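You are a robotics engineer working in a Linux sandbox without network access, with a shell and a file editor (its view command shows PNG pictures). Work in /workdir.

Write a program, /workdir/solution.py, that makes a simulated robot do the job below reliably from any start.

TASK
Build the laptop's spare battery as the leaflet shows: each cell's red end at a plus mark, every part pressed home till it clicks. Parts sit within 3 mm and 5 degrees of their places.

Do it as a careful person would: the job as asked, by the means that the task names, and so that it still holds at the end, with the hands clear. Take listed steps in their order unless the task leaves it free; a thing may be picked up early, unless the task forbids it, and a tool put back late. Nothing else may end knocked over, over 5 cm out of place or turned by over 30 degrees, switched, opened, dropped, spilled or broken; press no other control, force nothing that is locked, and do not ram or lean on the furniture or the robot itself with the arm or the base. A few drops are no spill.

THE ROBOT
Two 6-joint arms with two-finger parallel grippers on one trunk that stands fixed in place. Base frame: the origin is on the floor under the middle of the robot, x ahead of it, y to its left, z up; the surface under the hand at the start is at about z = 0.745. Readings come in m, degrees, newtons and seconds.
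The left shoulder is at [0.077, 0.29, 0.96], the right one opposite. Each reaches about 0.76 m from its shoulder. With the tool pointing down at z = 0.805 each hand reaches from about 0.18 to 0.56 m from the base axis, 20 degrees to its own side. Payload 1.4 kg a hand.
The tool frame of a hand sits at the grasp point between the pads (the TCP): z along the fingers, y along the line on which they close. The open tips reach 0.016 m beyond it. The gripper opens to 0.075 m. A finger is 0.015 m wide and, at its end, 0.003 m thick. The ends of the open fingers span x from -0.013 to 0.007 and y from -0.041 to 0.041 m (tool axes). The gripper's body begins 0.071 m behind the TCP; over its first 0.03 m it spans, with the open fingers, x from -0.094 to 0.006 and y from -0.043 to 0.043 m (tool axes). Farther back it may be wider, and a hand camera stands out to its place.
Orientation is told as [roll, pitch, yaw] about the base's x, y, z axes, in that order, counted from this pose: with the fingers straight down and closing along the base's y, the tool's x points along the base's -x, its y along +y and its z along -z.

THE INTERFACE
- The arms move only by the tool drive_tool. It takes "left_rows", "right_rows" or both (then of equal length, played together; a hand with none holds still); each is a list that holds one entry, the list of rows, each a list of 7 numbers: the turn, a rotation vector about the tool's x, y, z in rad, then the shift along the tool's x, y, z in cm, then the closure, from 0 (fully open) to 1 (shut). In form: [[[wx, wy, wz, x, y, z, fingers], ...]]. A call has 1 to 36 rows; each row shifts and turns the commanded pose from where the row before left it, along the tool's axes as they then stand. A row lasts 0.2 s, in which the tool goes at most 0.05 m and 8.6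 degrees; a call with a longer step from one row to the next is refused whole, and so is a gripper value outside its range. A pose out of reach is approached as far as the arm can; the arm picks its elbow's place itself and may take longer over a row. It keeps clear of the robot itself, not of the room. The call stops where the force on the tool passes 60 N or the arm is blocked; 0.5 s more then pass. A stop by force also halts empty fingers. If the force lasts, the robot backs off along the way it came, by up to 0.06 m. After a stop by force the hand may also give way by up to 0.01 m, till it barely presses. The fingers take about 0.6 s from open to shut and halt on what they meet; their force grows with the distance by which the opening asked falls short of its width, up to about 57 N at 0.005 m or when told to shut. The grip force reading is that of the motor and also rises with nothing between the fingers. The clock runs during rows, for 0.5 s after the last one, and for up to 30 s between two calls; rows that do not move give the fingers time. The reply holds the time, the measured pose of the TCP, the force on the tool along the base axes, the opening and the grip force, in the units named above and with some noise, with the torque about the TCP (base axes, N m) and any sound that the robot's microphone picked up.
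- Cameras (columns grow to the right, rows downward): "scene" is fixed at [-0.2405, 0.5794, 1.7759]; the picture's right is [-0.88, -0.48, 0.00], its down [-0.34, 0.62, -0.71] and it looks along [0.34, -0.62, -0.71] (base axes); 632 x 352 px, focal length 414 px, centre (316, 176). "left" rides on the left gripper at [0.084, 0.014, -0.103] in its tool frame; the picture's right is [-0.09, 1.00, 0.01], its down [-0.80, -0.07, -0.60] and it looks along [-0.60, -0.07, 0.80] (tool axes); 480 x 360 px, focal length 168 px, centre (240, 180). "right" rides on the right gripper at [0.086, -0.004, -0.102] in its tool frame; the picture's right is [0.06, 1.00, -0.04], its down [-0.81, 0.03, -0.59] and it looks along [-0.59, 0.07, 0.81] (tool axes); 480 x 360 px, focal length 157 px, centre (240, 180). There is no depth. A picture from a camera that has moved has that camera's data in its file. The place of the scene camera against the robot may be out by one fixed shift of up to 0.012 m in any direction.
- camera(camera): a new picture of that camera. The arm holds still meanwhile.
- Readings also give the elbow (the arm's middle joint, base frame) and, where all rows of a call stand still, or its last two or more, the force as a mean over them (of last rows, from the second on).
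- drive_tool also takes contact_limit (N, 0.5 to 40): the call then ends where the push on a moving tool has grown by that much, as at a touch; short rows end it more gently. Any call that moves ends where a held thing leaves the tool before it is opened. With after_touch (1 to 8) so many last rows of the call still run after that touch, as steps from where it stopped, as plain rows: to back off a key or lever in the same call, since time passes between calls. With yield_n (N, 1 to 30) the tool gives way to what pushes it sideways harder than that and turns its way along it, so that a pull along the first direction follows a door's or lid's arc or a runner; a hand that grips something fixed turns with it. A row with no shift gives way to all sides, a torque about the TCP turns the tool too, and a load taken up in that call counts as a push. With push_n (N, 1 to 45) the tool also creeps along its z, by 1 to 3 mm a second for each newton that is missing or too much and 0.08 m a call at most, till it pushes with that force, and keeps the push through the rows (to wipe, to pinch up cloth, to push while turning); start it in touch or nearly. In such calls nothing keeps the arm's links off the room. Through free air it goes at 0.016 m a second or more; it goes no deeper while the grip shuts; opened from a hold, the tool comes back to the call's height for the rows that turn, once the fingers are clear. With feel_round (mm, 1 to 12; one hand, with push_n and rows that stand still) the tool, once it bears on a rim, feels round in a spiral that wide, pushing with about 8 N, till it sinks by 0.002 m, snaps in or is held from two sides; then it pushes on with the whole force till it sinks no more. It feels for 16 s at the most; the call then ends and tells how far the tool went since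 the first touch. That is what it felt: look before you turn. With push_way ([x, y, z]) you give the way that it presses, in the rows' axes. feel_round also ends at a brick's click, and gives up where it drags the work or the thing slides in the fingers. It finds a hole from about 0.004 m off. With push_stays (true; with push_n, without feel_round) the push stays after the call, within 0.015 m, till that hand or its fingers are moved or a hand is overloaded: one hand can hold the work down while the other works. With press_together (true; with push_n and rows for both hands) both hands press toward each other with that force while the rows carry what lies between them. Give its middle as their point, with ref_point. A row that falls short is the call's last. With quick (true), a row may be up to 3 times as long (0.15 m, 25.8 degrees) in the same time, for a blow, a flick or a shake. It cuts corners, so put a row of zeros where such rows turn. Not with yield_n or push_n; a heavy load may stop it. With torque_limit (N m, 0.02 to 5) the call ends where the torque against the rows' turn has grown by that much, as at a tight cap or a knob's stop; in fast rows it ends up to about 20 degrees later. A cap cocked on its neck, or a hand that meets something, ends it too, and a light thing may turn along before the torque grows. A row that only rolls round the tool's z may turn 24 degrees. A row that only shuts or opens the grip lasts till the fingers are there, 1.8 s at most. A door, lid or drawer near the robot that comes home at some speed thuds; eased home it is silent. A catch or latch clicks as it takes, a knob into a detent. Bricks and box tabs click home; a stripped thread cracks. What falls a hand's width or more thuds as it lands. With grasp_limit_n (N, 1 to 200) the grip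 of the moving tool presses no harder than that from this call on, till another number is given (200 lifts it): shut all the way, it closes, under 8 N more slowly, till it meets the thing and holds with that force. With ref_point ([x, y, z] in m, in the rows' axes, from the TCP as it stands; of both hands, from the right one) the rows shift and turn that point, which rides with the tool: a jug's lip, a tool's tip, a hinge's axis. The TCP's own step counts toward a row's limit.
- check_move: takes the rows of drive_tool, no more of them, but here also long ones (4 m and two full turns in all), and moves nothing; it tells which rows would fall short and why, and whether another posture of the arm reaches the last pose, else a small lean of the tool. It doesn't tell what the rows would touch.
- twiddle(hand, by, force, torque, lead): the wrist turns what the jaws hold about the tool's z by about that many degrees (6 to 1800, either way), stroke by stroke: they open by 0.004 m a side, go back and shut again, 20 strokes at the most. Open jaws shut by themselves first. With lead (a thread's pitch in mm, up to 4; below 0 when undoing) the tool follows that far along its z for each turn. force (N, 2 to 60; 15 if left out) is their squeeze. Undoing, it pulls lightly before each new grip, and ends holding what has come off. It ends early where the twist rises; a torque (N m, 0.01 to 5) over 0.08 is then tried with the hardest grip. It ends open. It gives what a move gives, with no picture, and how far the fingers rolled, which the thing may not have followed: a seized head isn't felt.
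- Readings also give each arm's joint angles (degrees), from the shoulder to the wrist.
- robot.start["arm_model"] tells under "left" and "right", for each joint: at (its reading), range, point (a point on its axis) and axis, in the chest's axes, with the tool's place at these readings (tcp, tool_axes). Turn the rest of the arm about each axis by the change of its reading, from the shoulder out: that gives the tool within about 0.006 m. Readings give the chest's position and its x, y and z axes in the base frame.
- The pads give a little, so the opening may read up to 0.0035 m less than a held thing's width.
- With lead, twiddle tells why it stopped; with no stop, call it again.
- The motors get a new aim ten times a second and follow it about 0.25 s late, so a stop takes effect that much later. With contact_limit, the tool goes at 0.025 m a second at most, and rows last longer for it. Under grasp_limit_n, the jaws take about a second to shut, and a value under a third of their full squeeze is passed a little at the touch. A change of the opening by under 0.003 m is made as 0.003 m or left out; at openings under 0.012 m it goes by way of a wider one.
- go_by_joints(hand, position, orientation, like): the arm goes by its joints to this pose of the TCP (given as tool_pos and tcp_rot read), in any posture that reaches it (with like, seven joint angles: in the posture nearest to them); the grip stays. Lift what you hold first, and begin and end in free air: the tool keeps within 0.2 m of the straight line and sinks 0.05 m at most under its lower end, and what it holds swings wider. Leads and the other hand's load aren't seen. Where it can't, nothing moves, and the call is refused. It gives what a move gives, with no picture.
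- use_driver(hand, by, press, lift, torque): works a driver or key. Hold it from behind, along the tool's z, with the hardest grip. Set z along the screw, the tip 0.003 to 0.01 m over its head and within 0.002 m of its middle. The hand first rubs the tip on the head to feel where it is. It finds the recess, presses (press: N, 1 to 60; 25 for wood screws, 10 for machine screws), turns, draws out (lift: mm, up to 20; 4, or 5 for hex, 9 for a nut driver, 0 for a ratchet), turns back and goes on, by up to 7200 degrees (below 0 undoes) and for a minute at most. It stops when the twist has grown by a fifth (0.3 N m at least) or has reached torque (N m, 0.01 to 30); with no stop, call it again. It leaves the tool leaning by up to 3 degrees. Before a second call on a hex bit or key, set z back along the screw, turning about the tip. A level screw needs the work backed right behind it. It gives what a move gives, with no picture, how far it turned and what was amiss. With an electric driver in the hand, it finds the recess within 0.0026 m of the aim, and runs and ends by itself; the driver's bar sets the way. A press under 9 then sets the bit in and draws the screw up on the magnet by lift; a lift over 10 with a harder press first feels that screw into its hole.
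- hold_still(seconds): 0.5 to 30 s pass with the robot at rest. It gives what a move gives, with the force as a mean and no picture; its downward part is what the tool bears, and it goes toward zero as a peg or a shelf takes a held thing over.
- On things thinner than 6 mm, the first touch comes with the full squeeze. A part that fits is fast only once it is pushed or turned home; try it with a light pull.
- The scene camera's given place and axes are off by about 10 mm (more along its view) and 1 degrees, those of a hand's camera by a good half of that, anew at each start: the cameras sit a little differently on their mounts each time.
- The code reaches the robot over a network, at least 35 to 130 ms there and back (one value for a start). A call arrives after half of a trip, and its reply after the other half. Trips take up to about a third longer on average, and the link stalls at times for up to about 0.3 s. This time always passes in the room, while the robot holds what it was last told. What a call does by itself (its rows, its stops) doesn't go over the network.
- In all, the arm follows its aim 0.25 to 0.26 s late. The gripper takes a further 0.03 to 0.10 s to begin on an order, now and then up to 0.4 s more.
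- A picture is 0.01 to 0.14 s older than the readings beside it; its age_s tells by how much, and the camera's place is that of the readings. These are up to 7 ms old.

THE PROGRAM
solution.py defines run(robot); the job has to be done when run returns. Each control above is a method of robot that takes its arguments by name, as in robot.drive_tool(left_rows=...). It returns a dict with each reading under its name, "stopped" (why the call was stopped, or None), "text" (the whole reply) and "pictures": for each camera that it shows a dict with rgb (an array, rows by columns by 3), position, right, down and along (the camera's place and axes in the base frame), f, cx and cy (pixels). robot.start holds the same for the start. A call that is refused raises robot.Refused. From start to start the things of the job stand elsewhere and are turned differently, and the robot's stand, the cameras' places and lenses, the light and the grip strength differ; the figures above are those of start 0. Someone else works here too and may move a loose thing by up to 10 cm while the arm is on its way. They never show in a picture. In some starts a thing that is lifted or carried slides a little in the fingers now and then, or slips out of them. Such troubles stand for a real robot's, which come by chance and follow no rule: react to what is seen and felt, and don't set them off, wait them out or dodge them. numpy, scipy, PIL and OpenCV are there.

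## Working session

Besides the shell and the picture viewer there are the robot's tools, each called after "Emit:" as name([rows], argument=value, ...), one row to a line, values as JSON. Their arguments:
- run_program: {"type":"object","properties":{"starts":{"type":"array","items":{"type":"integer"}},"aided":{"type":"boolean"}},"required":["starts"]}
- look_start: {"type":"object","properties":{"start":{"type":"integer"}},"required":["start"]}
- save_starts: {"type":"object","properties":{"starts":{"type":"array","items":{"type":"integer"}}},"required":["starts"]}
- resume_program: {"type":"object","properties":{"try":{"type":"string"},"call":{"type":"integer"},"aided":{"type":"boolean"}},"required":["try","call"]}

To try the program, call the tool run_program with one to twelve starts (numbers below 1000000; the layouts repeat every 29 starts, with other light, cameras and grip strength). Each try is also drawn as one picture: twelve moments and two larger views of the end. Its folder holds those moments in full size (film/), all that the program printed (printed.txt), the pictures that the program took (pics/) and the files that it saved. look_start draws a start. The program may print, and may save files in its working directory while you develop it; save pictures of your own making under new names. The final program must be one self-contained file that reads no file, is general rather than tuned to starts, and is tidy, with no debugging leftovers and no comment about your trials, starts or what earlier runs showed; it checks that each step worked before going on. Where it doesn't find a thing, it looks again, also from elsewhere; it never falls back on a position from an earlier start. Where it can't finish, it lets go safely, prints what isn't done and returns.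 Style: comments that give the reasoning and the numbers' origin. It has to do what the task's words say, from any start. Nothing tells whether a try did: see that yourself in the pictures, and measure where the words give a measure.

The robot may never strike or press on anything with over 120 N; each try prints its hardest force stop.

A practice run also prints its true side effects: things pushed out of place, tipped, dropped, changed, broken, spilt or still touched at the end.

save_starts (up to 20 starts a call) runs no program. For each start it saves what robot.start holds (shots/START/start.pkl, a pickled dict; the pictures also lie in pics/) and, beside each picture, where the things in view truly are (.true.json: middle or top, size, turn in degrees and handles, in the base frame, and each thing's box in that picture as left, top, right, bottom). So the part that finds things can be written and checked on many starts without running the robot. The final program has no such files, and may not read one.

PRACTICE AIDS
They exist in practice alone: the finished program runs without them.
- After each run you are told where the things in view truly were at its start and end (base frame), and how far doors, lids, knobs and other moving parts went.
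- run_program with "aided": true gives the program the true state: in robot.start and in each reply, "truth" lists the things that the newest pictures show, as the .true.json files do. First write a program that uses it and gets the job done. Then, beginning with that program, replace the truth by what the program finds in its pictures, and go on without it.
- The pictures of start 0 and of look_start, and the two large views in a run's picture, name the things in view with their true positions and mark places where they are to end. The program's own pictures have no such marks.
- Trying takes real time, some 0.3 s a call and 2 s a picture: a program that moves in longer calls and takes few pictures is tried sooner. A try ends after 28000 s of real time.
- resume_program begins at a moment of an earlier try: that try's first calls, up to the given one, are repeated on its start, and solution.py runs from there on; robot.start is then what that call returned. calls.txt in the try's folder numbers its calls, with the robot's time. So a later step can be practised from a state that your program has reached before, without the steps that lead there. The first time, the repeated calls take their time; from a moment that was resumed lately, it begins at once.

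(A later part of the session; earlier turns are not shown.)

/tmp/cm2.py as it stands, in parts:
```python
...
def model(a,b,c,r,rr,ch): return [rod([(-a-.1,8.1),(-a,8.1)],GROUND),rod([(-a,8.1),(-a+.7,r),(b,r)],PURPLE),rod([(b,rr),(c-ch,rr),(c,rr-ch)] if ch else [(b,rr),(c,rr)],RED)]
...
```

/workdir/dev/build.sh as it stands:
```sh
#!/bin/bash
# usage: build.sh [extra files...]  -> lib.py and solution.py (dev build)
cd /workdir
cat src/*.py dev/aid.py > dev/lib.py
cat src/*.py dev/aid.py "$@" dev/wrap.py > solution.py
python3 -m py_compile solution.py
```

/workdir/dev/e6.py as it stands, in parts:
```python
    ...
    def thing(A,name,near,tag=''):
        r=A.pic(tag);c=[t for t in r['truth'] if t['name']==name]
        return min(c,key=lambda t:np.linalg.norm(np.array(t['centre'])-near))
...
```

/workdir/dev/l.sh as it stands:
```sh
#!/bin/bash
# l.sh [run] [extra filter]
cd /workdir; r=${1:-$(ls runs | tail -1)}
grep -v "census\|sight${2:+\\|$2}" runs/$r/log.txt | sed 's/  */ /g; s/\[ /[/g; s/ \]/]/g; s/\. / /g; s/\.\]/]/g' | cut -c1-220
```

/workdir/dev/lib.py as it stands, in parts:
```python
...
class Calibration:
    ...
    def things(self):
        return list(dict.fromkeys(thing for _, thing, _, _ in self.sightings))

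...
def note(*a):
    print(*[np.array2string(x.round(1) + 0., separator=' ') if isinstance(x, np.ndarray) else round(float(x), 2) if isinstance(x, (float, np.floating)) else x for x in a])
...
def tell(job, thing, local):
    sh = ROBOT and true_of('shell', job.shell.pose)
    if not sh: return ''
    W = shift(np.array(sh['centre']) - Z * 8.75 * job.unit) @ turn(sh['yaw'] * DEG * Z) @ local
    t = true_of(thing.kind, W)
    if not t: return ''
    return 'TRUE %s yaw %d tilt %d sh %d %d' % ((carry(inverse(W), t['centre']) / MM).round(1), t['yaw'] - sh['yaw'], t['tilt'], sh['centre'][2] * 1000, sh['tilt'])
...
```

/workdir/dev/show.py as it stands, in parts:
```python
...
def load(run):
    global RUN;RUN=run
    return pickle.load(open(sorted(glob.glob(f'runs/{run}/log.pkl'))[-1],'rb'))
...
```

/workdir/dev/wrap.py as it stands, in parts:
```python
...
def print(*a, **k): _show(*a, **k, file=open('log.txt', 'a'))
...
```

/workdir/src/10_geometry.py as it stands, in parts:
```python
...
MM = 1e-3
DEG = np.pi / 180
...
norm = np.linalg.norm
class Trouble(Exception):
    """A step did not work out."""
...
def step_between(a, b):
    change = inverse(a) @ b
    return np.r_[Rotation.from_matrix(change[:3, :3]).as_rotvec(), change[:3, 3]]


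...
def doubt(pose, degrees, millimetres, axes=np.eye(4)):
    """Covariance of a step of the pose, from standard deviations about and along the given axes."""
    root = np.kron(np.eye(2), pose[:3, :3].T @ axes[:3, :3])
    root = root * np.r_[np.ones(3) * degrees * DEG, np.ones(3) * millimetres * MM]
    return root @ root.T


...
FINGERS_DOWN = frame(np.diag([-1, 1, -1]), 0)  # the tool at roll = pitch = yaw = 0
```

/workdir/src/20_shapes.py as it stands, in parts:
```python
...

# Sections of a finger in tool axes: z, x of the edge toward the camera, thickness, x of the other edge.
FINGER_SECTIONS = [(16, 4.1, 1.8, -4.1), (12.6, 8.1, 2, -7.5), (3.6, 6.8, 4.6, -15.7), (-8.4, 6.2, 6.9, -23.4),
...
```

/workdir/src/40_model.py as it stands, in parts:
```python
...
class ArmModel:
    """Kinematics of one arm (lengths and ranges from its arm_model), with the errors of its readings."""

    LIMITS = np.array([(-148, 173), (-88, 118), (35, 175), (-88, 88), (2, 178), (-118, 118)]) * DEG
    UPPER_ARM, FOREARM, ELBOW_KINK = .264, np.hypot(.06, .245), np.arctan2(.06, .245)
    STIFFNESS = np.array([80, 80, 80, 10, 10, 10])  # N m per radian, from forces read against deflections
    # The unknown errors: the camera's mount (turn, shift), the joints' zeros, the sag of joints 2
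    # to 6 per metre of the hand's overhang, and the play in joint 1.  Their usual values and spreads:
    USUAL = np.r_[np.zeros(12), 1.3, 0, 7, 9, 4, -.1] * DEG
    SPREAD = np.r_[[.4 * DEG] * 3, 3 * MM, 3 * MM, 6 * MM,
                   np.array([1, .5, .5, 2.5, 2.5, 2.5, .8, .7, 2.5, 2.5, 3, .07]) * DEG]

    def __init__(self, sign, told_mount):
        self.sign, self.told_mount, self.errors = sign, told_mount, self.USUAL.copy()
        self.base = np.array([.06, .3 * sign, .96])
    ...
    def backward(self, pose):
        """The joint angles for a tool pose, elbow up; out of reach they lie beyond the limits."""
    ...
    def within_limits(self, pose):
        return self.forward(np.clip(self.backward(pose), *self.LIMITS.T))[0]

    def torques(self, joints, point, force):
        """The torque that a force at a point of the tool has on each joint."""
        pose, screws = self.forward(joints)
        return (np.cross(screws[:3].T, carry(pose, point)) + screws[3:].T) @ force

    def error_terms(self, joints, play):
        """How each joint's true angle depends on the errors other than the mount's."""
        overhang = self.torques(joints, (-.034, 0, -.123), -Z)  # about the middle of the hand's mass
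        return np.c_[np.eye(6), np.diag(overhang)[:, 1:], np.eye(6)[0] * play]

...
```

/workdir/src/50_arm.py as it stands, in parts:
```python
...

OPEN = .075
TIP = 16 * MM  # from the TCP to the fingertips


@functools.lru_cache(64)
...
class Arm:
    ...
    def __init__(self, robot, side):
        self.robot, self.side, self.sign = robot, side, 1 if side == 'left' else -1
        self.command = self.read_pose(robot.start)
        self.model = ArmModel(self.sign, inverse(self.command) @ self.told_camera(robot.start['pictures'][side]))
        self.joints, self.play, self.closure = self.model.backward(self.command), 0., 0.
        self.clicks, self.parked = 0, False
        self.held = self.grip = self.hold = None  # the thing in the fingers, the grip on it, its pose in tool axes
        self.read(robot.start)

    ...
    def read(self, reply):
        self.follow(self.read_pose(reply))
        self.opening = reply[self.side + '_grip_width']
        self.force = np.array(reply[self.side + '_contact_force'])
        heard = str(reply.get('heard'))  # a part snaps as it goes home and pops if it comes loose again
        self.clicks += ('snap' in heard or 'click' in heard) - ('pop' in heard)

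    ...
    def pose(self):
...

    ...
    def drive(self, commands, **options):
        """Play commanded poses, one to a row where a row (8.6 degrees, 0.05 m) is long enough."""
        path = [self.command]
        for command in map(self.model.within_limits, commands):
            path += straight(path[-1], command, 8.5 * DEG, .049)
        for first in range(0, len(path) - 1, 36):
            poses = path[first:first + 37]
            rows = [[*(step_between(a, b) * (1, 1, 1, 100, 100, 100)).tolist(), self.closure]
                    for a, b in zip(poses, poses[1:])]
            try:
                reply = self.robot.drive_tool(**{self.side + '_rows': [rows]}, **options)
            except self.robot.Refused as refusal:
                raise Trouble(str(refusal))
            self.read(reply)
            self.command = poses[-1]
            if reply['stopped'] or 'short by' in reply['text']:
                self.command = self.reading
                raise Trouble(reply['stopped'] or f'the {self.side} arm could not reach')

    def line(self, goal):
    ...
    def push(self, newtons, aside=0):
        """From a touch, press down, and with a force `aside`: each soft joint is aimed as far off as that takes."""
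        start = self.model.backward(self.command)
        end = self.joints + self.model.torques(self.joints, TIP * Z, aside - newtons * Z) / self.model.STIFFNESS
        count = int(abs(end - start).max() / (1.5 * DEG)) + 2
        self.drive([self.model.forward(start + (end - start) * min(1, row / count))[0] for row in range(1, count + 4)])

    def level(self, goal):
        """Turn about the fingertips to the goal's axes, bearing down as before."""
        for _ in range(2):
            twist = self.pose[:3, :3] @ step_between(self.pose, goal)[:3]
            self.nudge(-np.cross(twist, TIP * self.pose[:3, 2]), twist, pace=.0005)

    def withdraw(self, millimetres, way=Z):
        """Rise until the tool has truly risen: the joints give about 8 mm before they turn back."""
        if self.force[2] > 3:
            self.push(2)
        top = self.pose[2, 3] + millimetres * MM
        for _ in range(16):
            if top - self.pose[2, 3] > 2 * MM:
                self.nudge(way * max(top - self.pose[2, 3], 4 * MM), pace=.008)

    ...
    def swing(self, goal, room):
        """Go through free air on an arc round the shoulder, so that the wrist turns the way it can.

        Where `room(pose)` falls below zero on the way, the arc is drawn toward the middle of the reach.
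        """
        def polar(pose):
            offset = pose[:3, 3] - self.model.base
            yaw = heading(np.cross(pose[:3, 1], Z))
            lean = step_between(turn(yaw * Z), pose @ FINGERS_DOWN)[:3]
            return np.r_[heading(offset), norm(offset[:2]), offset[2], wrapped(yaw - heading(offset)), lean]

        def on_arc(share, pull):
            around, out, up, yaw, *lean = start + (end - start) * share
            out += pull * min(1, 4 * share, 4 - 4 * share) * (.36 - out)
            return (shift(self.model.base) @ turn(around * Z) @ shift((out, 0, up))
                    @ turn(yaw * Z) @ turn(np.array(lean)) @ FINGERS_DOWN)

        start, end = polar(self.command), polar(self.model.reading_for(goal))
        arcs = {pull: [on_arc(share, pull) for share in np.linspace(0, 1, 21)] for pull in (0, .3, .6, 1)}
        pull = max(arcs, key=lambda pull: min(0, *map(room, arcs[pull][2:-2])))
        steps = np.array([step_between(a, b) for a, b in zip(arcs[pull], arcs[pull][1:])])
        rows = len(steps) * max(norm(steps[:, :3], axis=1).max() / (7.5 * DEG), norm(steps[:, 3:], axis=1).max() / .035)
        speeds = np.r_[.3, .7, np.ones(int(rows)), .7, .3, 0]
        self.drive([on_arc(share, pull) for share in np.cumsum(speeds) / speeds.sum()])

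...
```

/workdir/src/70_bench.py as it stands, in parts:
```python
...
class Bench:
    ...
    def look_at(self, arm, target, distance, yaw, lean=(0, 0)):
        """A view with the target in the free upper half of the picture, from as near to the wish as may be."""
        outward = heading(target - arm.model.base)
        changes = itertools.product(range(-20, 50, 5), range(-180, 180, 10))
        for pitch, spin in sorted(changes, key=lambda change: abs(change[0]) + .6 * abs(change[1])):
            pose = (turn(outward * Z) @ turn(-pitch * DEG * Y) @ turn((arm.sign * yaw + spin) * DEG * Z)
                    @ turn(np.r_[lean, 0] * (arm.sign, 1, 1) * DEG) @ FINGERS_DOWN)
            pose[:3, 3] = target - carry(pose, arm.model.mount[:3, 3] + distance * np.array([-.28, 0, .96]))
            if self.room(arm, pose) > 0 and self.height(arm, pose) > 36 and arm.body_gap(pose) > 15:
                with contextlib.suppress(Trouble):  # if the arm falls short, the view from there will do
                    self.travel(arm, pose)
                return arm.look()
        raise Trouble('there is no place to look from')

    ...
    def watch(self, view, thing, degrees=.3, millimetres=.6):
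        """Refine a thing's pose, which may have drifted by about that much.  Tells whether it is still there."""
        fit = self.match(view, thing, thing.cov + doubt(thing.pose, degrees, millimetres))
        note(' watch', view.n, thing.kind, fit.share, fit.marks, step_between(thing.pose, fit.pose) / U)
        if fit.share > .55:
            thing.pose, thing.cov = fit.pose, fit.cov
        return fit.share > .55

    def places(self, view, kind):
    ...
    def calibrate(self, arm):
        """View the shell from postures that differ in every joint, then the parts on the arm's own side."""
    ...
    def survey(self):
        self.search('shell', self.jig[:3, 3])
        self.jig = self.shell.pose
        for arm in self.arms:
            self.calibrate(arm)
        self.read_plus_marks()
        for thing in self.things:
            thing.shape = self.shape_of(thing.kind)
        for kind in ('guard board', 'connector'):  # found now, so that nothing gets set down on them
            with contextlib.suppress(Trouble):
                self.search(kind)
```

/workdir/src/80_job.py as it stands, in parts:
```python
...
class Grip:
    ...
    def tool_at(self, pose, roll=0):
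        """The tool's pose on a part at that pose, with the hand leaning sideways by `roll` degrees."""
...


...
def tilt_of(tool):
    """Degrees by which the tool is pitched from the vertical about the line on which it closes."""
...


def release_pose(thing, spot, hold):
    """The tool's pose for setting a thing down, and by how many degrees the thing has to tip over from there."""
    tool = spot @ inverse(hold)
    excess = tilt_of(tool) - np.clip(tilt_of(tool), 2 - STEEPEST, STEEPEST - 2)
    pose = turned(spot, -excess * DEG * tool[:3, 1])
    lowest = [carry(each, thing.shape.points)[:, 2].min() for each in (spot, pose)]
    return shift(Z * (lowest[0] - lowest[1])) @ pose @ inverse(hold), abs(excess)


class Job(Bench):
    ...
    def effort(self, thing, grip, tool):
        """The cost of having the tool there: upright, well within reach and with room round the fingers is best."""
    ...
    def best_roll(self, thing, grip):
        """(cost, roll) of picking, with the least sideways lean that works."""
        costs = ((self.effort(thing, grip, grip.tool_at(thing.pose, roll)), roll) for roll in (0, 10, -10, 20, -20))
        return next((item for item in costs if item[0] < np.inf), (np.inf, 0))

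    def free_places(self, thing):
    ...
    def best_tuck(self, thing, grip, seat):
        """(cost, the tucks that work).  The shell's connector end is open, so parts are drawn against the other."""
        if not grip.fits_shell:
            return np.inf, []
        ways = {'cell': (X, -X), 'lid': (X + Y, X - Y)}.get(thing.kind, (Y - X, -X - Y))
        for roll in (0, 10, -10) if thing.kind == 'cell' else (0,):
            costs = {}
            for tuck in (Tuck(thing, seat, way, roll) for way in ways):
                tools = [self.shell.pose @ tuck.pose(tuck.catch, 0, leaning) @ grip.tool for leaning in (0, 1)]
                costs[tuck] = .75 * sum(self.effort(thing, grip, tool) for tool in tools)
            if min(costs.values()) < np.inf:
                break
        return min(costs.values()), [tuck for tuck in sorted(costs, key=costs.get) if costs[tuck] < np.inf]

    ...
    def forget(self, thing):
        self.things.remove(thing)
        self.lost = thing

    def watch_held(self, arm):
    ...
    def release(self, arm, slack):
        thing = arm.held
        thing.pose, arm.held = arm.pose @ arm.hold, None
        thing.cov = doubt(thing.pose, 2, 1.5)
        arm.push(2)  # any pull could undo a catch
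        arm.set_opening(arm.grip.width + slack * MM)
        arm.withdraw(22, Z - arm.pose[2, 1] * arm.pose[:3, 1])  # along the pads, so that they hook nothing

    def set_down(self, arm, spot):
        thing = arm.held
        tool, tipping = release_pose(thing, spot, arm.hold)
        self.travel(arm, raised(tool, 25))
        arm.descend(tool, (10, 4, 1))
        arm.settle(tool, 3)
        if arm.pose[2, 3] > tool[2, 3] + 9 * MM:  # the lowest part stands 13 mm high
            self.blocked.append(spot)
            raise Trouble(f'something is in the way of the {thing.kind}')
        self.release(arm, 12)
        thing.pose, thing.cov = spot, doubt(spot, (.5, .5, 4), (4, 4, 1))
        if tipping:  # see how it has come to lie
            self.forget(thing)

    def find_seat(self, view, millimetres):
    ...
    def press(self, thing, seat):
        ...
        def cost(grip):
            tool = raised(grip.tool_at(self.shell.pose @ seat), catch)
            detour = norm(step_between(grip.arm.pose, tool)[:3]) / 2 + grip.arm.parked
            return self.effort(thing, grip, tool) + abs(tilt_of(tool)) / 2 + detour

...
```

```bash
cd /workdir && python3 - <<'E'
from dev.ed import *
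sub('src/50_arm.py',
'''        self.clicks, self.parked = 0, False
''','''        self.clicks, self.parked, self.astray = 0, False, False
''',
'''        self.opening = reply[self.side + '_grip_width']
''','''        self.opening, self.posture = reply[self.side + '_grip_width'], reply[self.side + '_joint angles']
''',
'''                self.command = self.reading
                raise Trouble(reply['stopped'] or f'the {self.side} arm could not reach')
''','''                self.reset_command()
                if reply['stopped'] or norm(step_between(self.reading, path[-1])[3:]) > .03:
                    raise Trouble(reply['stopped'] or f'the {self.side} arm could not reach')
                return

    def reset_command(self):
        """After a stop or a shortfall the robot's own command is unknown.  A move by joints sets it afresh."""
        self.command, self.astray = self.model.within_limits(self.reading), True
        angles = Rotation.from_matrix((self.command @ FINGERS_DOWN)[:3, :3]).as_euler('xyz', degrees=True)
        with contextlib.suppress(self.robot.Refused):
            reply = self.robot.go_by_joints(hand=self.side, position=self.command[:3, 3].tolist(),
                                            orientation=angles.tolist(), like=list(self.posture))
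            self.read(reply)
            self.astray = bool(reply['stopped'])
        note('  reset', self.astray, self.force)
''',
'''        start = self.model.backward(self.command)
        end = self.joints + self.model.torques(self.joints, TIP * Z, aside - newtons * Z) / self.model.STIFFNESS
''','''        start, lead = self.model.backward(self.command), self.model.lead(self.joints, aside - newtons * Z)
        end = self.joints + lead * min(1, self.model.MOST_LEAD / abs(lead).max())
''',
'''    def level(self, goal):''','''    def ease_off(self):
        """End a push without pulling, which could undo a catch.  The links spring back, so it takes some rounds."""
        for _ in range(3):
            self.push(2)
            if self.force[2] < 5:
                break

    def level(self, goal):''',
'''        if self.force[2] > 3:
            self.push(2)
''','''        if self.force[2] > 3:
            self.ease_off()
''',
'''        start, end = polar(self.command)''','''        if self.astray:
            self.reset_command()
        start, end = polar(self.command)''')
sub('src/40_model.py',
'''    # The unknown errors''','''    MOST_LEAD = 28 * DEG  # with a joint about 30 degrees behind its aim, the arm counts as blocked
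    # The unknown errors''',
'''    def error_terms(self''','''    def lead(self, joints, force):
        """How far ahead each soft joint has to be aimed for the fingertips to press with that force."""
        return self.torques(joints, TIP * Z, force) / self.STIFFNESS

    def hardest_push(self, pose):
        return self.MOST_LEAD / abs(self.lead(self.backward(pose), -Z)).max()

    def error_terms(self''')
sub('src/50_arm.py','''OPEN = .075
TIP = 16 * MM  # from the TCP to the fingertips

''','''OPEN = .075

''','''        """From a touch, press down, and with a force `aside`: each soft joint is aimed as far off as that takes."""''',
'''        """From a touch, press down, and with a force `aside`."""''')
sub('src/20_shapes.py','''# Sections of a finger''','''TIP = 16 * MM  # from the TCP to the fingertips
# Sections of a finger''')
sub('src/70_bench.py','''        if fit.share > .55:
            thing.pose, thing.cov = fit.pose, fit.cov
        return fit.share > .55
''','''        # The connector has much the same outline on its back as upright: only the marks tell.  Those of
        # the shell get covered, and those of a part that lies on another face may be hidden.
        if fit.share < .55 or fit.marks < .25 and thing.kind != 'shell' and thing.pose[2, 2] > .8:
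            return False
        thing.pose, thing.cov = fit.pose, fit.cov
        return True
''')
sub('src/80_job.py',
'''        arm.push(2)  # any pull could undo a catch
        arm.set_opening''','''        with contextlib.suppress(Trouble):
            arm.ease_off()
        arm.set_opening''',
'''        """(cost, roll) of picking, with the least sideways lean that works."""
        costs = ((self.effort(thing, grip, grip.tool_at(thing.pose, roll)), roll) for roll in (0, 10, -10, 20, -20))
''','''        """(cost, roll) of picking, with the least sideways lean that works."""
        rolls = (0, 10, -10, 20, -20) if grip.width < .03 else (0, 6, -6)  # more brings the lower tip down on the board
        costs = ((self.effort(thing, grip, grip.tool_at(thing.pose, roll)), roll) for roll in rolls)
''',
'''        self.release(arm, 12)
        thing.pose, thing.cov = spot, doubt(spot, (.5, .5, 4), (4, 4, 1))
        if tipping:  # see how it has come to lie
            self.forget(thing)
''','''        if tipping:  # it will have to be seen how it has come to lie
            self.forget(thing)
        self.release(arm, 12)
        thing.pose, thing.cov = spot, doubt(spot, (.5, .5, 4), (4, 4, 1))
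''',
'''                costs[tuck] = .75 * sum(self.effort(thing, grip, tool) for tool in tools)
''','''                costs[tuck] = .75 * sum(self.effort(thing, grip, tool) for tool in tools) + drift @ tuck.way / .01
                costs[tuck] += (thing.kind != 'cell') * weakness(grip.arm, tools[0])
''',
'''        for roll in (0, 10, -10) if thing.kind == 'cell' else (0,):
''','''        drift = step_between(self.jig, self.shell.pose)[3:]  # a draw drags the shell a little: best back to its place
        for roll in (0, 10, -10) if thing.kind == 'cell' else (0,):
''',
'''abs(tilt_of(tool)) / 2 + detour''','''abs(tilt_of(tool)) / 2 + weakness(grip.arm, tool) + detour''',
'''def release_pose(''','''def weakness(arm, tool):
    """The cost of a posture in which the arm can't press with 50 N; catches take up to 38 N."""
    return max(0, 50 - arm.model.hardest_push(tool)) / 3


def release_pose(''')
E
dev/build.sh; python3 -m dev.t 036_start9 100 762 shell | awk '{k=$(NF-4)$(NF-3); if(k!=p && NR%1==0){print $1, $(NF-4),$(NF-3),$(NF-2),$(NF-1),$NF}; p=k}' | tr -d "[],)" | tr '\n' '|'
```

```text
100 416 -68 767 -94 0|112 294 -461 1002 74.9 -1.9|113 416 -68 767 -94 0|139 416 -67 767 -93 0|140 416 -66 767 -93 0|143 416 -64 767 -94 0|144 416 -65 767 -95 0|149 417 -65 767 -95 0|151 416 -65 767 -94 0|169 416 -64 767 -94 0|208 417 -63 767 -94 0|211 417 -60 767 -94 0|214 418 -61 767 -94 2|219 417 -61 767 -95 0|222 309 454 998 23.0 -1.0|223 417 -61 767 -95 0|230 417 -60 767 -95 0|285 416 -59 767 -95 0|286 416 -58 767 -95 0|287 417 -57 767 -94 3|318 295 -463 999 39.6 -0.2|319 417 -57 768 -95 5|350 417 -55 767 -95 0|353 418 -54 768 -96 4|363 417 -54 767 -96 0|364 418 -54 767 -96 0|422 418 -52 767 -96 0|423 418 -51 767 -96 0|479 308 457 1001 30.0 1.9|480 418 -51 767 -96 0|509 418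 -53 767 -96 0|510 418 -54 767 -96 0|569 418 -53 767 -96 2|571 418 -52 767 -96 1|572 417 -49 767 -97 0|573 416 -47 767 -97 0|574 416 -46 767 -97 0|576 417 -46 767 -97 3|586 416 -46 767 -97 0|666 416 -45 767 -97 0|673 416 -44 768 -98 5|674 417 -44 768 -98 5|675 417 -43 768 -98 5|678 416 -42 767 -97 0|743 415 -42 767 -98 1|744 416 -42 767 -98 1|745 416 -43 767 -98 1|752 417 -44 767 -98 0|755 418 -43 767 -97 2|757 419 -43 767 -97 2|758 418 -43 767 -98 0|762 300 -462 1000 60.0 0.3|
```

```bash
cd /workdir && python3 - <<'E'
from dev.ed import *
sub('src/80_job.py','''        self.things.remove(thing)
        self.lost = thing
''','''        self.things, self.lost = [other for other in self.things if other is not thing], thing
''')
sub('src/70_bench.py','''        self.jig = self.shell.pose
        for arm in self.arms:
            self.calibrate(arm)
''','''        self.jig = self.shell.pose
        for arm in self.arms:
            self.calibrate(arm)
            self.jig = self.shell.pose
''')
E
dev/build.sh
```

```text
(no output)
```

Emit:
run_program(starts=[7,10,12,13,14,15,16,17], aided=true)

```text
start 7: the program ran to its end; ended at 1222 s after 809 calls; force stops 0; side effects: none; picture: runs/039_start7/film.png
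truly, at the start (base frame, m): battery cell middle [0.263, 0.19, 0.768], turned -92.0 degrees; battery cell middle [0.323, 0.188, 0.768], turned 88.0 degrees; battery cell middle [0.429, 0.243, 0.768], turned 43.0 degrees; battery cell middle [0.28, 0.067, 0.768], turned -104.0 degrees; battery cell middle [0.32, 0.103, 0.768], turned 88.0 degrees; battery cell middle [0.465, 0.11, 0.768], turned 45.0 degrees; battery connector middle [0.228, -0.38, 0.767], turned 125.0 degrees; battery lid middle [0.384, -0.425, 0.769], turned -9.0 degrees; battery shell middle [0.369, -0.113, 0.768], turned -92.0 degrees; teal battery work board middle [0.329, -0.112, 0.756], turned -92.0 degrees; battery leaflet middle [0.668, -0.218, 0.881], turned -83.0 degrees; hinge pack middle [0.525, -0.38, 0.63], turned -47.0 degrees; socket pack middle [0.584, -0.318, 0.631], turned -44.0 degrees
truly, at the end (base frame, m): battery cell middle [0.356, -0.161, 0.771], turned -91.0 degrees; battery connector middle [0.366, -0.223, 0.772], turned -90.0 degrees; battery lid middle [0.369, -0.113, 0.774], turned -92.0 degrees; teal battery work board middle [0.33, -0.112, 0.756], turned -92.0 degrees; water bottle middle [-0.114, 0.564, 0.96], turned 31.0 degrees; hinge pack middle [0.525, -0.38, 0.63], turned -47.0 degrees

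start 10: the program ran to its end; ended at 1143 s after 787 calls; force stops 0; side effects: none; picture: runs/039_start10/film.png
truly, at the start (base frame, m): battery cell middle [0.398, 0.282, 0.77], turned -95.0 degrees; battery cell middle [0.456, 0.276, 0.77], turned 85.0 degrees; battery cell middle [0.579, 0.274, 0.77], turned 115.0 degrees; battery cell middle [0.311, 0.141, 0.77], turned -75.0 degrees; battery cell middle [0.487, 0.263, 0.77], turned -90.0 degrees; battery cell middle [0.607, 0.161, 0.77], turned 175.0 degrees; guard board middle [0.361, -0.375, 0.769], turned 164.0 degrees; battery connector middle [0.288, -0.285, 0.768], turned -112.0 degrees; battery lid middle [0.498, -0.287, 0.77], turned 162.0 degrees; teal battery work board middle [0.444, -0.027, 0.758], turned -95.0 degrees; battery shell middle [0.482, -0.03, 0.77], turned -95.0 degrees
truly, at the end (base frame, m): battery cell middle [0.502, 0.053, 0.773], turned -95.0 degrees; battery cell middle [0.466, -0.077, 0.773], turned -95.0 degrees; battery lid middle [0.482, -0.03, 0.776], turned -95.0 degrees

start 12: the program ran to its end; ended at 1127 s after 822 calls; force stops 0; side effects: none; picture: runs/039_start12/film.png
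truly, at the start (base frame, m): battery cell middle [0.296, 0.416, 0.772], turned -138.0 degrees; battery cell middle [0.364, 0.441, 0.772], turned -49.0 degrees; battery cell middle [0.501, 0.422, 0.772], turned 73.0 degrees; battery cell middle [0.264, 0.351, 0.772], turned -164.0 degrees; battery cell middle [0.337, 0.245, 0.772], turned 138.0 degrees; battery cell middle [0.462, 0.285, 0.775], turned -173.0 degrees; guard board middle [0.324, -0.239, 0.77], turned 153.0 degrees; battery connector middle [0.567, -0.197, 0.77], turned -80.0 degrees; battery lid middle [0.553, -0.128, 0.772], turned -167.0 degrees; teal battery work board middle [0.416, 0.085, 0.76], turned -84.0 degrees; battery shell middle [0.455, 0.089, 0.771], turned -84.0 degrees
truly, at the end (base frame, m): battery cell middle [0.436, 0.173, 0.774], turned -85.0 degrees; battery cell middle [0.465, 0.111, 0.774], turned -84.0 degrees; battery cell middle [0.459, 0.175, 0.774], turned -85.0 degrees; battery cell middle [0.447, 0.045, 0.774], turned -85.0 degrees; battery cell middle [0.47, 0.047, 0.774], turned -86.0 degrees; battery cell middle [0.441, 0.109, 0.774], turned -85.0 degrees; battery connector middle [0.464, -0.014, 0.775], turned -85.0 degrees; battery lid middle [0.455, 0.092, 0.777], turned -85.0 degrees

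start 13: the program ran to its end; ended at 855 s after 635 calls; force stops 0; side effects: none; picture: runs/039_start13/film.png
truly, at the start (base frame, m): battery cell middle [0.258, 0.26, 0.756], turned -155.0 degrees; battery cell middle [0.381, 0.297, 0.756], turned 48.0 degrees; battery cell middle [0.479, 0.168, 0.756], turned -148.0 degrees; battery cell middle [0.238, 0.132, 0.756], turned 134.0 degrees; battery cell middle [0.357, 0.144, 0.756], turned -97.0 degrees; battery cell middle [0.414, 0.083, 0.756], turned 64.0 degrees; guard board middle [0.336, -0.295, 0.754], turned -14.0 degrees; battery lid middle [0.456, -0.335, 0.756], turned -138.0 degrees; battery shell middle [0.383, -0.078, 0.756], turned -97.0 degrees; teal battery work board middle [0.346, -0.074, 0.744], turned -97.0 degrees; battery leaflet middle [0.698, -0.01, 0.869], turned -109.0 degrees
truly, at the end (base frame, m): battery cell middle [0.381, 0.009, 0.759], turned -96.0 degrees; battery cell middle [0.398, -0.061, 0.759], turned -96.0 degrees; battery cell middle [0.365, -0.125, 0.76], turned -96.0 degrees; battery cell middle [0.373, -0.058, 0.759], turned -96.0 degrees; battery cell middle [0.406, 0.006, 0.759], turned -97.0 degrees; battery cell middle [0.39, -0.128, 0.759], turned -97.0 degrees; guard board middle [0.372, -0.171, 0.761], turned -97.0 degrees; battery connector middle [0.18, -0.374, 0.754], turned 64.0 degrees; battery lid middle [0.456, -0.335, 0.756], turned -138.0 degrees

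start 14: the program ran to its end; ended at 1113 s after 709 calls; force stops 0; side effects: none; picture: runs/039_start14/film.png
truly, at the start (base frame, m): battery cell middle [0.377, 0.263, 0.774], turned 6.0 degrees; battery cell middle [0.368, 0.192, 0.774], turned -98.0 degrees; battery cell middle [0.534, 0.191, 0.774], turned 75.0 degrees; battery cell middle [0.326, 0.101, 0.774], turned 85.0 degrees; battery cell middle [0.359, 0.102, 0.774], turned 88.0 degrees; battery cell middle [0.501, 0.073, 0.774], turned -157.0 degrees; guard board middle [0.312, -0.448, 0.772], turned 72.0 degrees; battery lid middle [0.422, -0.417, 0.774], turned 53.0 degrees; battery shell middle [0.413, -0.131, 0.774], turned -95.0 degrees; teal battery work board middle [0.376, -0.127, 0.762], turned -95.0 degrees; water bottle middle [0.028, 0.6, 0.966], turned -40.0 degrees; battery leaflet middle [0.717, -0.185, 0.887], turned -97.0 degrees
truly, at the end (base frame, m): battery cell middle [0.403, -0.107, 0.777], turned -94.0 degrees; battery cell middle [0.409, -0.04, 0.777], turned -94.0 degrees; battery cell middle [0.433, -0.043, 0.777], turned -95.0 degrees; battery cell middle [0.427, -0.109, 0.777], turned -94.0 degrees; battery cell middle [0.422, -0.175, 0.777], turned -94.0 degrees; battery connector middle [0.404, -0.236, 0.777], turned -95.0 degrees; battery lid middle [0.414, -0.126, 0.78], turned -95.0 degrees; water bottle middle [0.028, 0.6, 0.966], turned -40.0 degrees; battery shell middle [0.414, -0.126, 0.774], turned -95.0 degrees; teal battery work board middle [0.376, -0.127, 0.762], turned -95.0 degrees

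start 15: the program ran to its end; ended at 726 s after 548 calls; force stops 0; side effects: none; picture: runs/039_start15/film.png
truly, at the start (base frame, m): battery cell middle [0.442, 0.407, 0.763], turned 178.0 degrees; battery cell middle [0.515, 0.359, 0.763], turned -95.0 degrees; battery cell middle [0.632, 0.292, 0.763], turned 63.0 degrees; battery cell middle [0.385, 0.319, 0.763], turned 21.0 degrees; battery cell middle [0.507, 0.271, 0.763], turned -95.0 degrees; battery cell middle [0.6, 0.213, 0.763], turned -28.0 degrees; guard board middle [0.34, -0.241, 0.762], turned -22.0 degrees; battery connector middle [0.497, -0.196, 0.762], turned 84.0 degrees; battery lid middle [0.493, -0.303, 0.764], turned 165.0 degrees; water bottle middle [0.128, 0.758, 0.956], turned 19.0 degrees; teal battery work board middle [0.5, 0.049, 0.751], turned -95.0 degrees; battery shell middle [0.54, 0.047, 0.765], turned -95.0 degrees
truly, at the end (base frame, m): battery cell middle [0.515, 0.125, 0.77], turned -98.0 degrees; battery cell middle [0.504, 0.057, 0.77], turned -99.0 degrees; battery cell middle [0.5, 0.198, 0.77], turned -98.0 degrees; battery cell middle [0.525, 0.194, 0.77], turned -99.0 degrees; battery cell middle [0.581, 0.245, 0.764], turned -28.0 degrees; guard board middle [0.322, -0.206, 0.762], turned -22.0 degrees; battery connector middle [0.479, -0.162, 0.762], turned 83.0 degrees; battery lid middle [0.475, -0.268, 0.764], turned 165.0 degrees

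start 16: the program ran to its end; ended at 725 s after 534 calls; force stops 0; side effects: bp cell1 on the floor; picture: runs/039_start16/film.png
truly, at the start (base frame, m): battery cell middle [0.234, 0.241, 0.76], turned -126.0 degrees; battery cell middle [0.347, 0.247, 0.76], turned 87.0 degrees; battery cell middle [0.429, 0.29, 0.76], turned 119.0 degrees; battery cell middle [0.238, 0.125, 0.76], turned -86.0 degrees; battery cell middle [0.343, 0.157, 0.76], turned 87.0 degrees; battery cell middle [0.409, 0.087, 0.76], turned 169.0 degrees; guard board middle [0.311, -0.259, 0.759], turned 99.0 degrees; battery lid middle [0.43, -0.375, 0.76], turned -145.0 degrees; battery shell middle [0.384, -0.068, 0.76], turned -93.0 degrees; teal battery work board middle [0.346, -0.066, 0.748], turned -93.0 degrees; battery leaflet middle [0.693, 0.021, 0.874], turned -114.0 degrees
truly, at the end (base frame, m): battery cell middle [-0.358, -0.163, 0.005], turned -8.0 degrees; battery cell middle [0.398, -0.047, 0.763], turned -93.0 degrees; battery cell middle [0.375, -0.045, 0.763], turned -93.0 degrees; battery cell middle [0.402, 0.018, 0.763], turned -93.0 degrees; battery cell middle [0.378, 0.019, 0.763], turned -93.0 degrees; battery cell middle [0.394, -0.111, 0.763], turned -94.0 degrees; guard board middle [0.311, -0.259, 0.759], turned 99.0 degrees; battery connector middle [0.217, -0.277, 0.758], turned 57.0 degrees; battery lid middle [0.43, -0.375, 0.76], turned -145.0 degrees

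start 17: the program ran to its end; ended at 1119 s after 811 calls; force stops 0; side effects: none; picture: runs/039_start17/film.png
truly, at the start (base frame, m): battery cell middle [0.26, 0.271, 0.774], turned 48.0 degrees; battery cell middle [0.383, 0.25, 0.774], turned -85.0 degrees; battery cell middle [0.49, 0.3, 0.774], turned 82.0 degrees; battery cell middle [0.268, 0.211, 0.774], turned -6.0 degrees; battery cell middle [0.39, 0.162, 0.774], turned -85.0 degrees; battery cell middle [0.478, 0.217, 0.774], turned 168.0 degrees; guard board middle [0.308, -0.296, 0.772], turned 76.0 degrees; battery connector middle [0.343, -0.264, 0.772], turned -163.0 degrees; battery lid middle [0.536, -0.262, 0.774], turned 69.0 degrees; teal battery work board middle [0.421, -0.057, 0.761], turned -85.0 degrees; battery shell middle [0.458, -0.051, 0.777], turned -85.0 degrees
truly, at the end (base frame, m): battery cell middle [0.437, -0.102, 0.781], turned -86.0 degrees; battery lid middle [0.447, -0.051, 0.784], turned -87.0 degrees
```

```bash
cd /workdir; cat > dev/s.sh <<'E'
#!/bin/bash
cd /workdir; for d in runs/$1_*; do echo "--- $d"; grep "TROUBLE\|Stopped\|built\|pop\|thud\|Error\|reset\|short by" $d/log.txt | sed 's/; the commanded.*//' | cut -c1-170; grep "=====" $d/log.txt | awk '{printf "%s ", $(NF-2)}'; echo; done
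E
chmod +x dev/s.sh; dev/s.sh 039
```

```text
--- runs/039_start10
  reset False [-0.1  0.8 -0.3]
TROUBLE 733 stopped in row 6 (right hand): the held thing left the tool
The battery is built: every part has clicked home.
91 156 222 310 377 449 538 585 721 
--- runs/039_start12
TROUBLE 333 the cell is not where it was
The battery is built: every part has clicked home.
86 154 221 313 398 463 569 645 773 
--- runs/039_start13
TROUBLE 278 the cell lies askew
TROUBLE 633 no hand can take the connector where it lies
TROUBLE 633 no hand can take the connector where it lies
TROUBLE 633 no hand can take the connector where it lies
TROUBLE 633 no hand can take the connector where it lies
Stopped: no hand can take the connector where it lies.  Not fitted: connector, lid
83 157 223 362 426 488 584 633 
--- runs/039_start14
The battery is built: every part has clicked home.
114 181 242 308 374 441 507 552 663 
--- runs/039_start15
TROUBLE 126 the cell lies askew
TROUBLE 351 the cell is not where it was
TROUBLE 415 the shell is not where it was
TROUBLE 483 the cell is not where it was
TROUBLE 547 no hand can take the cell where it lies
TROUBLE 547 no hand can take the cell where it lies
TROUBLE 547 no hand can take the cell where it lies
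TROUBLE 547 no hand can take the cell where it lies
Stopped: no hand can take the cell where it lies.  Not fitted: cell, cell, guard board, connector, lid
75 218 298 480 547 
--- runs/039_start16
  reset False [-1.1  0.3 -0.2]
TROUBLE 110 stopped in row 19 (left hand): the held thing left the tool
   [462] ['heard: thud']
  reset False [ 0.1 -0.5 -0.9]
TROUBLE 462 stopped in row 6 (left hand): the held thing left the tool
TROUBLE 485 no cell was found
TROUBLE 509 no cell was found
TROUBLE 533 no cell was found
Stopped: no cell was found.  Not fitted: cell, guard board, connector, lid
91 176 241 309 378 445 
--- runs/039_start17
  reset False [-1.2 -0.4  0.2]
TROUBLE 103 stopped in row 6 (left hand): the held thing left the tool
TROUBLE 175 the cell is not where it was
TROUBLE 331 the cell is not where it was
The battery is built: every part has clicked home.
86 172 268 328 408 506 598 647 761 
--- runs/039_start7
  reset False [-0.1 -0.6  0.3]
TROUBLE 106 stopped in row 8 (left hand): the held thing left the tool
  reset False [-0.1 -0.8 -0.5]
TROUBLE 450 stopped in row 6 (left hand): the held thing left the tool
TROUBLE 687 the connector is not where it was
  reset False [ 0.4 -0.5 -0.6]
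TROUBLE 758 stopped in row 8 (right hand): the held thing left the tool
The battery is built: every part has clicked home.
89 171 238 308 372 436 558 644 740 
```

```bash
cd /workdir && dev/l.sh 039_start16 "  z " | awk '/===== cell call 445/{f=1} f' | head -12 | cut -c1-150; python3 -m dev.c 039_start16 452 466; for r in "039_start16 106 111" "039_start17 101 104" "039_start7 103 107" "039_start7 448 451" "039_start7 755 759" "039_start10 731 734"; do echo $r; python3 -m dev.c $r | cut -c1-150; done
```

```text
===== cell call 445 t 0
PLAN cell 6.46 5.64 left [0 1 0] -20.0 10 False
 watch 448 cell 0.9 0.66 [0 -0.1 0.5 0.7 -1.4 0.2]
 watch 451 cell 0.87 0.58 [0 0 -0.1 -0.3 0.3 0]
 grip 16.0 17.06 [0.1 0 0.1 -0.9 -0.4 0.3]
 held 459 0.67 0.68 0.69 0 [0 -1.2 -0.2 0 0.1 0.1]
 [461] ['stopped in row 6 (left hand): the held thing left the tool; the commanded pose is now the measured one']
 [462] ['heard: thud']
 reset False [0.1 -0.5 -0.9]
TROUBLE 462 stopped in row 6 (left hand): the held thing left the tool; the commanded pose is now the measured one
TROUBLE 485 no cell was found
TROUBLE 509 no cell was found
452 l  2 [2.2 1.7 7.5] 571.1 [235.1 247.9 783.7] [-12.6, -20.4, -120.8] 0.03 [0.4, 0.2, 0.1] ([0.233, 0.242, 0.76], -126.0, 9)
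453 l  2 [2.  1.6 6.1] 572.1 [234.7 246.7 777. ] [-13.1, -20.4, -120.8] 0.03 [0.7, 0.7, 0.8] ([0.233, 0.242, 0.76], -126.0, 9)
454 l  1 [1.7 0.9 3.3] 572.8 [235.4 247.5 773.4] [-13.1, -20.4, -120.6] 0.03 [-0.5, -0.5, 1.2] ([0.233, 0.242, 0.76], -126.0, 9)
455 l  1 [0.7 0.1 1.1] 573.6 [234.2 247.2 772.7] [-13.1, -20.4, -120.7] 0.03 [0.1, -0.6, 0.4] ([0.233, 0.242, 0.76], -126.0, 9)
456 l {'grasp_limit_n': 40} 4 [-0. -0. -0.] 575.3 [234.4 247.3 772.2] [-13.1, -20.5, -120.8] 0.016 [0.5, 0.5, 0.9] ([0.233, 0.242, 0.76], -126.0, 10)
457 l  6 [-15.8  -9.7 -41. ] 577.1 [233.  248.3 813.2] [-13.3, -20.5, -120.6] 0.016 [-0.8, -0.1, -0.2] ([0.231, 0.243, 0.801], -126.0, 10)
458 l  1 [-1.5 -0.9 -3.8] 577.8 [233.6 247.8 817.2] [-13.3, -20.5, -120.7] 0.016 [-0.9, -0.1, -1.1] ([0.232, 0.243, 0.805], -126.0, 10)
460 l  1 [-2.4 -1.5 -6.2] 579.0 [234.  248.3 824.5] [-13.2, -20.5, -120.6] 0.016 [0.8, 0.2, -1.5] ([0.232, 0.243, 0.812], -126.0, 10)
461 l  17 [-267.8  225.3   35. ] 580.6 [309.4 170.5 825.9] [-9.5, -17.7, -112.2] 0.0 [-1.5, 1.3, 0.3] ([0.378, 0.019, 0.763], -93.0, 4)
463 l  19 [ -22.8  -21.1 -102.9] 585.7 [298.6 156.4 933. ] [0.2, 1.7, -7.0] 0.0 [0.2, 0.8, -0.9] ([0.378, 0.019, 0.763], -93.0, 4)
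465 l  7 [ 61.8 -33.3   6.2] 588.4 [232.8 136.1 933.1] [4.0, 11.0, -18.5] 0.0 [-0.7, -0.7, 0.9] ([0.378, 0.019, 0.763], -93.0, 4)
039_start16 106 111
106 l  1 [-0.1  0.2 -6.5] 183.9 [345.9 246.3 818.6] [2.5, -1.2, 87.9] 0.016 [0.5, 0.8, -1.2] ([0.345, 0.247, 0.806], 87.0, 2)
108 l  1 [-0.1  0.2 -5.2] 185.2 [345.8 246.4 823.5] [2.6, -1.2, 87.9] 0.016 [-0.9, -0.4, -0.6] ([0.345, 0.247, 0.811], 87.0, 2)
109 l  29 [ -50.9 -177.6    3.7] 189.3 [399.6 104.8 830.8] [-0.5, -5.5, -31.6] 0.008 [1.1, -0.5, 0.0] ([0.398, 0.115, 0.76], -22.0, 43)
111 l  8 [  -1.8  -12.8 -103.9] 192.2 [392.5  95.  935.4] [0.2, 1.4, -9.0] 0.0 [1.1, -0.5, 0.5] ([0.409, 0.088, 0.76], 169.0, 9)
039_start17 101 104
101 l {'grasp_limit_n': 40} 4 [-0.  0. -0.] 187.2 [486.9 293.9 783.9] [0.8, -10.8, 79.3] 0.0172 [-0.7, 0.1, 1.4] ([0.49, 0.3, 0.774], 82.0, 9)
102 l  6 [ -8.6   0.4 -44.2] 189.1 [486.2 295.  823.4] [1.2, -10.8, 79.3] 0.0 [-3.1, 0.6, -0.8] ([0.485, 0.3, 0.774], 83.0, 24)
104 l  2 [-1.5  0.2 -7.9] 190.9 [485.1 294.9 827.1] [1.8, -10.7, 79.2] 0.0 [-0.2, 0.0, -0.3] ([0.485, 0.3, 0.774], 83.0, 24)
039_start7 103 107
104 l  1 [-0.1  0.2 -7.3] 221.2 [422.8 240.6 829.2] [2.3, -0.7, 40.4] 0.0165 [0.9, -0.1, -1.3] ([0.426, 0.243, 0.82], 43.0, 2)
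105 l  23 [ -78.1 -236.8    1.7] 223.4 [432.1 156.2 836.2] [1.6, -2.9, -3.8] 0.0 [2.4, -1.8, 0.6] ([0.438, 0.17, 0.769], 14.0, 88)
107 l  8 [  -5.2   -0.4 -106.4] 226.6 [433.3 152.2 942.9] [1.9, -0.3, -4.3] 0.0 [-5.2, 2.3, -2.5] ([0.438, 0.17, 0.769], 14.0, 88)
039_start7 448 451
448 l {'grasp_limit_n': 40} 4 [-0.  0. -0.] 668.5 [321.9 186.2 778.1] [0.3, -3.1, 85.2] 0.0165 [0.7, 0.1, 0.7] ([0.324, 0.188, 0.768], 88.0, 2)
449 l  6 [ -2.6   0.2 -44.9] 670.5 [321.3 186.1 820.3] [0.4, -3.2, 85.2] 0.0 [2.8, 0.0, 0.1] ([0.324, 0.19, 0.769], 88.0, 44)
451 l  17 [  -4.1   -0.8 -121.5] 675.4 [323.8 184.1 940.7] [2.1, 0.1, -6.0] 0.0 [-1.0, 0.6, 0.3] ([0.324, 0.19, 0.769], 88.0, 44)
039_start7 755 759
756 r  1 [ 1.3  0.1 -7.4] 1154.4 [ 381.3 -423.4  831.8] [0.3, 10.2, -12.7] 0.053 [-1.0, 0.3, -1.9] ([0.381, -0.422, 0.82], -10.0, 1)
757 r  15 [233.5 109.3  47.9] 1156.6 [ 375.3 -247.6  828.3] [-2.9, 9.6, -54.1] 0.0262 [-3.3, -0.4, 0.6] ([0.366, -0.223, 0.772], -90.0, 3)
759 r  10 [  23.5   -1.1 -128.8] 1160.1 [ 367.5 -236.9  956.7] [0.8, 0.3, -13.9] 0.0 [-0.8, 1.2, -0.3] ([0.366, -0.223, 0.772], -90.0, 3)
039_start10 731 734
731 r {'grasp_limit_n': 40} 4 [-0.  0. -0.] 1068.9 [ 497.3 -289.8  779. ] [1.9, -11.7, -19.7] 0.0528 [-0.4, -0.1, -0.3] ([0.498, -0.289, 0.77], 162.0,
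732 r  6 [ -9.1   1.2 -44.1] 1072.4 [ 496.1 -290.3  820.9] [1.7, -11.4, -19.5] 0.0 [-1.3, -0.4, -1.0] ([0.494, -0.288, 0.77], 162.0, 0)
734 r  2 [-1.6  0.2 -8. ] 1074.2 [ 494.8 -289.4  823.5] [1.5, -11.0, -19.4] 0.0 [-2.2, -0.3, -0.6] ([0.494, -0.288, 0.77], 162.0, 0)
```

```bash
cd /workdir && cat > dev/drop.py <<'E'
import sys,pickle,glob,numpy as np
np.set_printoptions(suppress=True,linewidth=200,precision=0)
for f in sorted(sum([glob.glob(f'runs/{p}*/log.txt') for p in sys.argv[1:]],[])):
    if 'held thing left' not in open(f).read(): continue
    L=[e for e in pickle.load(open(f[:-3]+'pkl','rb')) if e[0] not in('view','fit')]
    for n,(name,k,r) in enumerate(L):
        if r.get('stopped') and 'held thing' in r['stopped']:
            s=list(k)[0][:-5];p0=np.array(L[n-1][2].get(s+'_tool_pos',L[n-2][2].get(s+'_tool_pos')));p=np.array(r[s+'_tool_pos'])
            print(f[5:-8],n,r['stopped'][11:17],len(k[s+'_rows'][0]),p0*1e3,p*1e3,np.array(r[s+'_tcp_rot']))
            old=[t['centre'] for t in L[n-1][2].get('truth',[])];last=None
            for m in range(n,min(n+8,len(L))):
                T=[(t['name'][-4:],list((np.array(t['centre'])*1e3).round().astype(int).tolist()),t['yaw'],t['tilt']) for t in L[m][2].get('truth',[]) if t['name'][-4:] in('cell',' lid','oard','ctor') and min(np.linalg.norm(np.array(t['centre'])-o) for o in old)>.004 and (m<n+3 or np.linalg.norm(t['centre']-p)<.25)]
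                if T!=last: print('    ',m,L[m][2].get('time'),T[:2])
                last=T
E
python3 -m dev.drop 033 036 039
```

```text
033_start5 498 row 9  16 [253. 306. 828.] [316. 153. 829.] [ 0. 20. 41.]
     498 680.0 [('cell', [323, 179, 766], -170.0, 114)]
033_start6 617 row 4  6 [361. -89. 813.] [363. -90. 842.] [ 2.  1. 86.]
     617 812.4 [('cell', [363, -85, 781], -92.0, 21)]
036_start5 100 row 1  1 [360. 194. 818.] [361. 194. 818.] [ 1. -3. 72.]
     100 181.0 []
036_start5 608 row 6  6 [ 250. -435.  785.] [ 249. -435.  824.] [ -1.  13. -48.]
     608 820.0 []
036_start6 326 row 1  1 [327. 275. 827.] [326. 275. 829.] [ 0.  0. 92.]
     326 464.4 []
036_start6 419 row 6  6 [252. 336. 780.] [253. 336. 821.] [18. -2. 52.]
     419 581.7 [('cell', [229, 357, 771], 49.0, 163)]
     420 583.9 [('cell', [229, 358, 771], 49.0, 171)]
039_start10 732 row 6  6 [ 497. -290.  779.] [ 496. -290.  821.] [  2. -11. -20.]
     732 1072.4 [(' lid', [494, -288, 770], 162.0, 0)]
039_start16 109 row 19 29 [346. 246. 824.] [400. 105. 831.] [ -0.  -6. -32.]
     109 189.3 [('cell', [398, 115, 760], -22.0, 43)]
039_start16 461 row 6  17 [234. 248. 824.] [309. 170. 826.] [ -10.  -18. -112.]
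     461 580.6 [('cell', [125, 297, 724], -99.0, 121)]
     462 581.3 [('cell', [-199, 276, 22], -30.0, 103)]
     463 585.7 [('cell', [-358, -163, 5], -8.0, 4)]
     464 None []
039_start17 102 row 6  6 [487. 294. 784.] [486. 295. 823.] [  1. -11.  79.]
     102 189.1 [('cell', [485, 300, 774], 83.0, 24)]
039_start7 105 row 8  23 [423. 241. 829.] [432. 156. 836.] [ 2. -3. -4.]
     105 223.4 [('cell', [438, 170, 769], 14.0, 88)]
     108 None [('cell', [438, 170, 769], 14.0, 88), ('cell', [278, 68, 768], -104.0, 9)]
     111 None [('cell', [438, 170, 769], 14.0, 88)]
039_start7 449 row 6  6 [322. 186. 778.] [321. 186. 820.] [ 0. -3. 85.]
     449 670.5 []
039_start7 757 row 8  15 [ 381. -423.  832.] [ 375. -248.  828.] [ -3.  10. -54.]
     757 1156.6 [(' lid', [386, -305, 769], -39.0, 0)]
     760 None [('cell', [360, -28, 771], -91.0, 9), ('cell', [384, -28, 771], -91.0, 81)]
     763 None [('cell', [382, -95, 771], -91.0, 27), ('cell', [380, -161, 771], -91.0, 27)]
```

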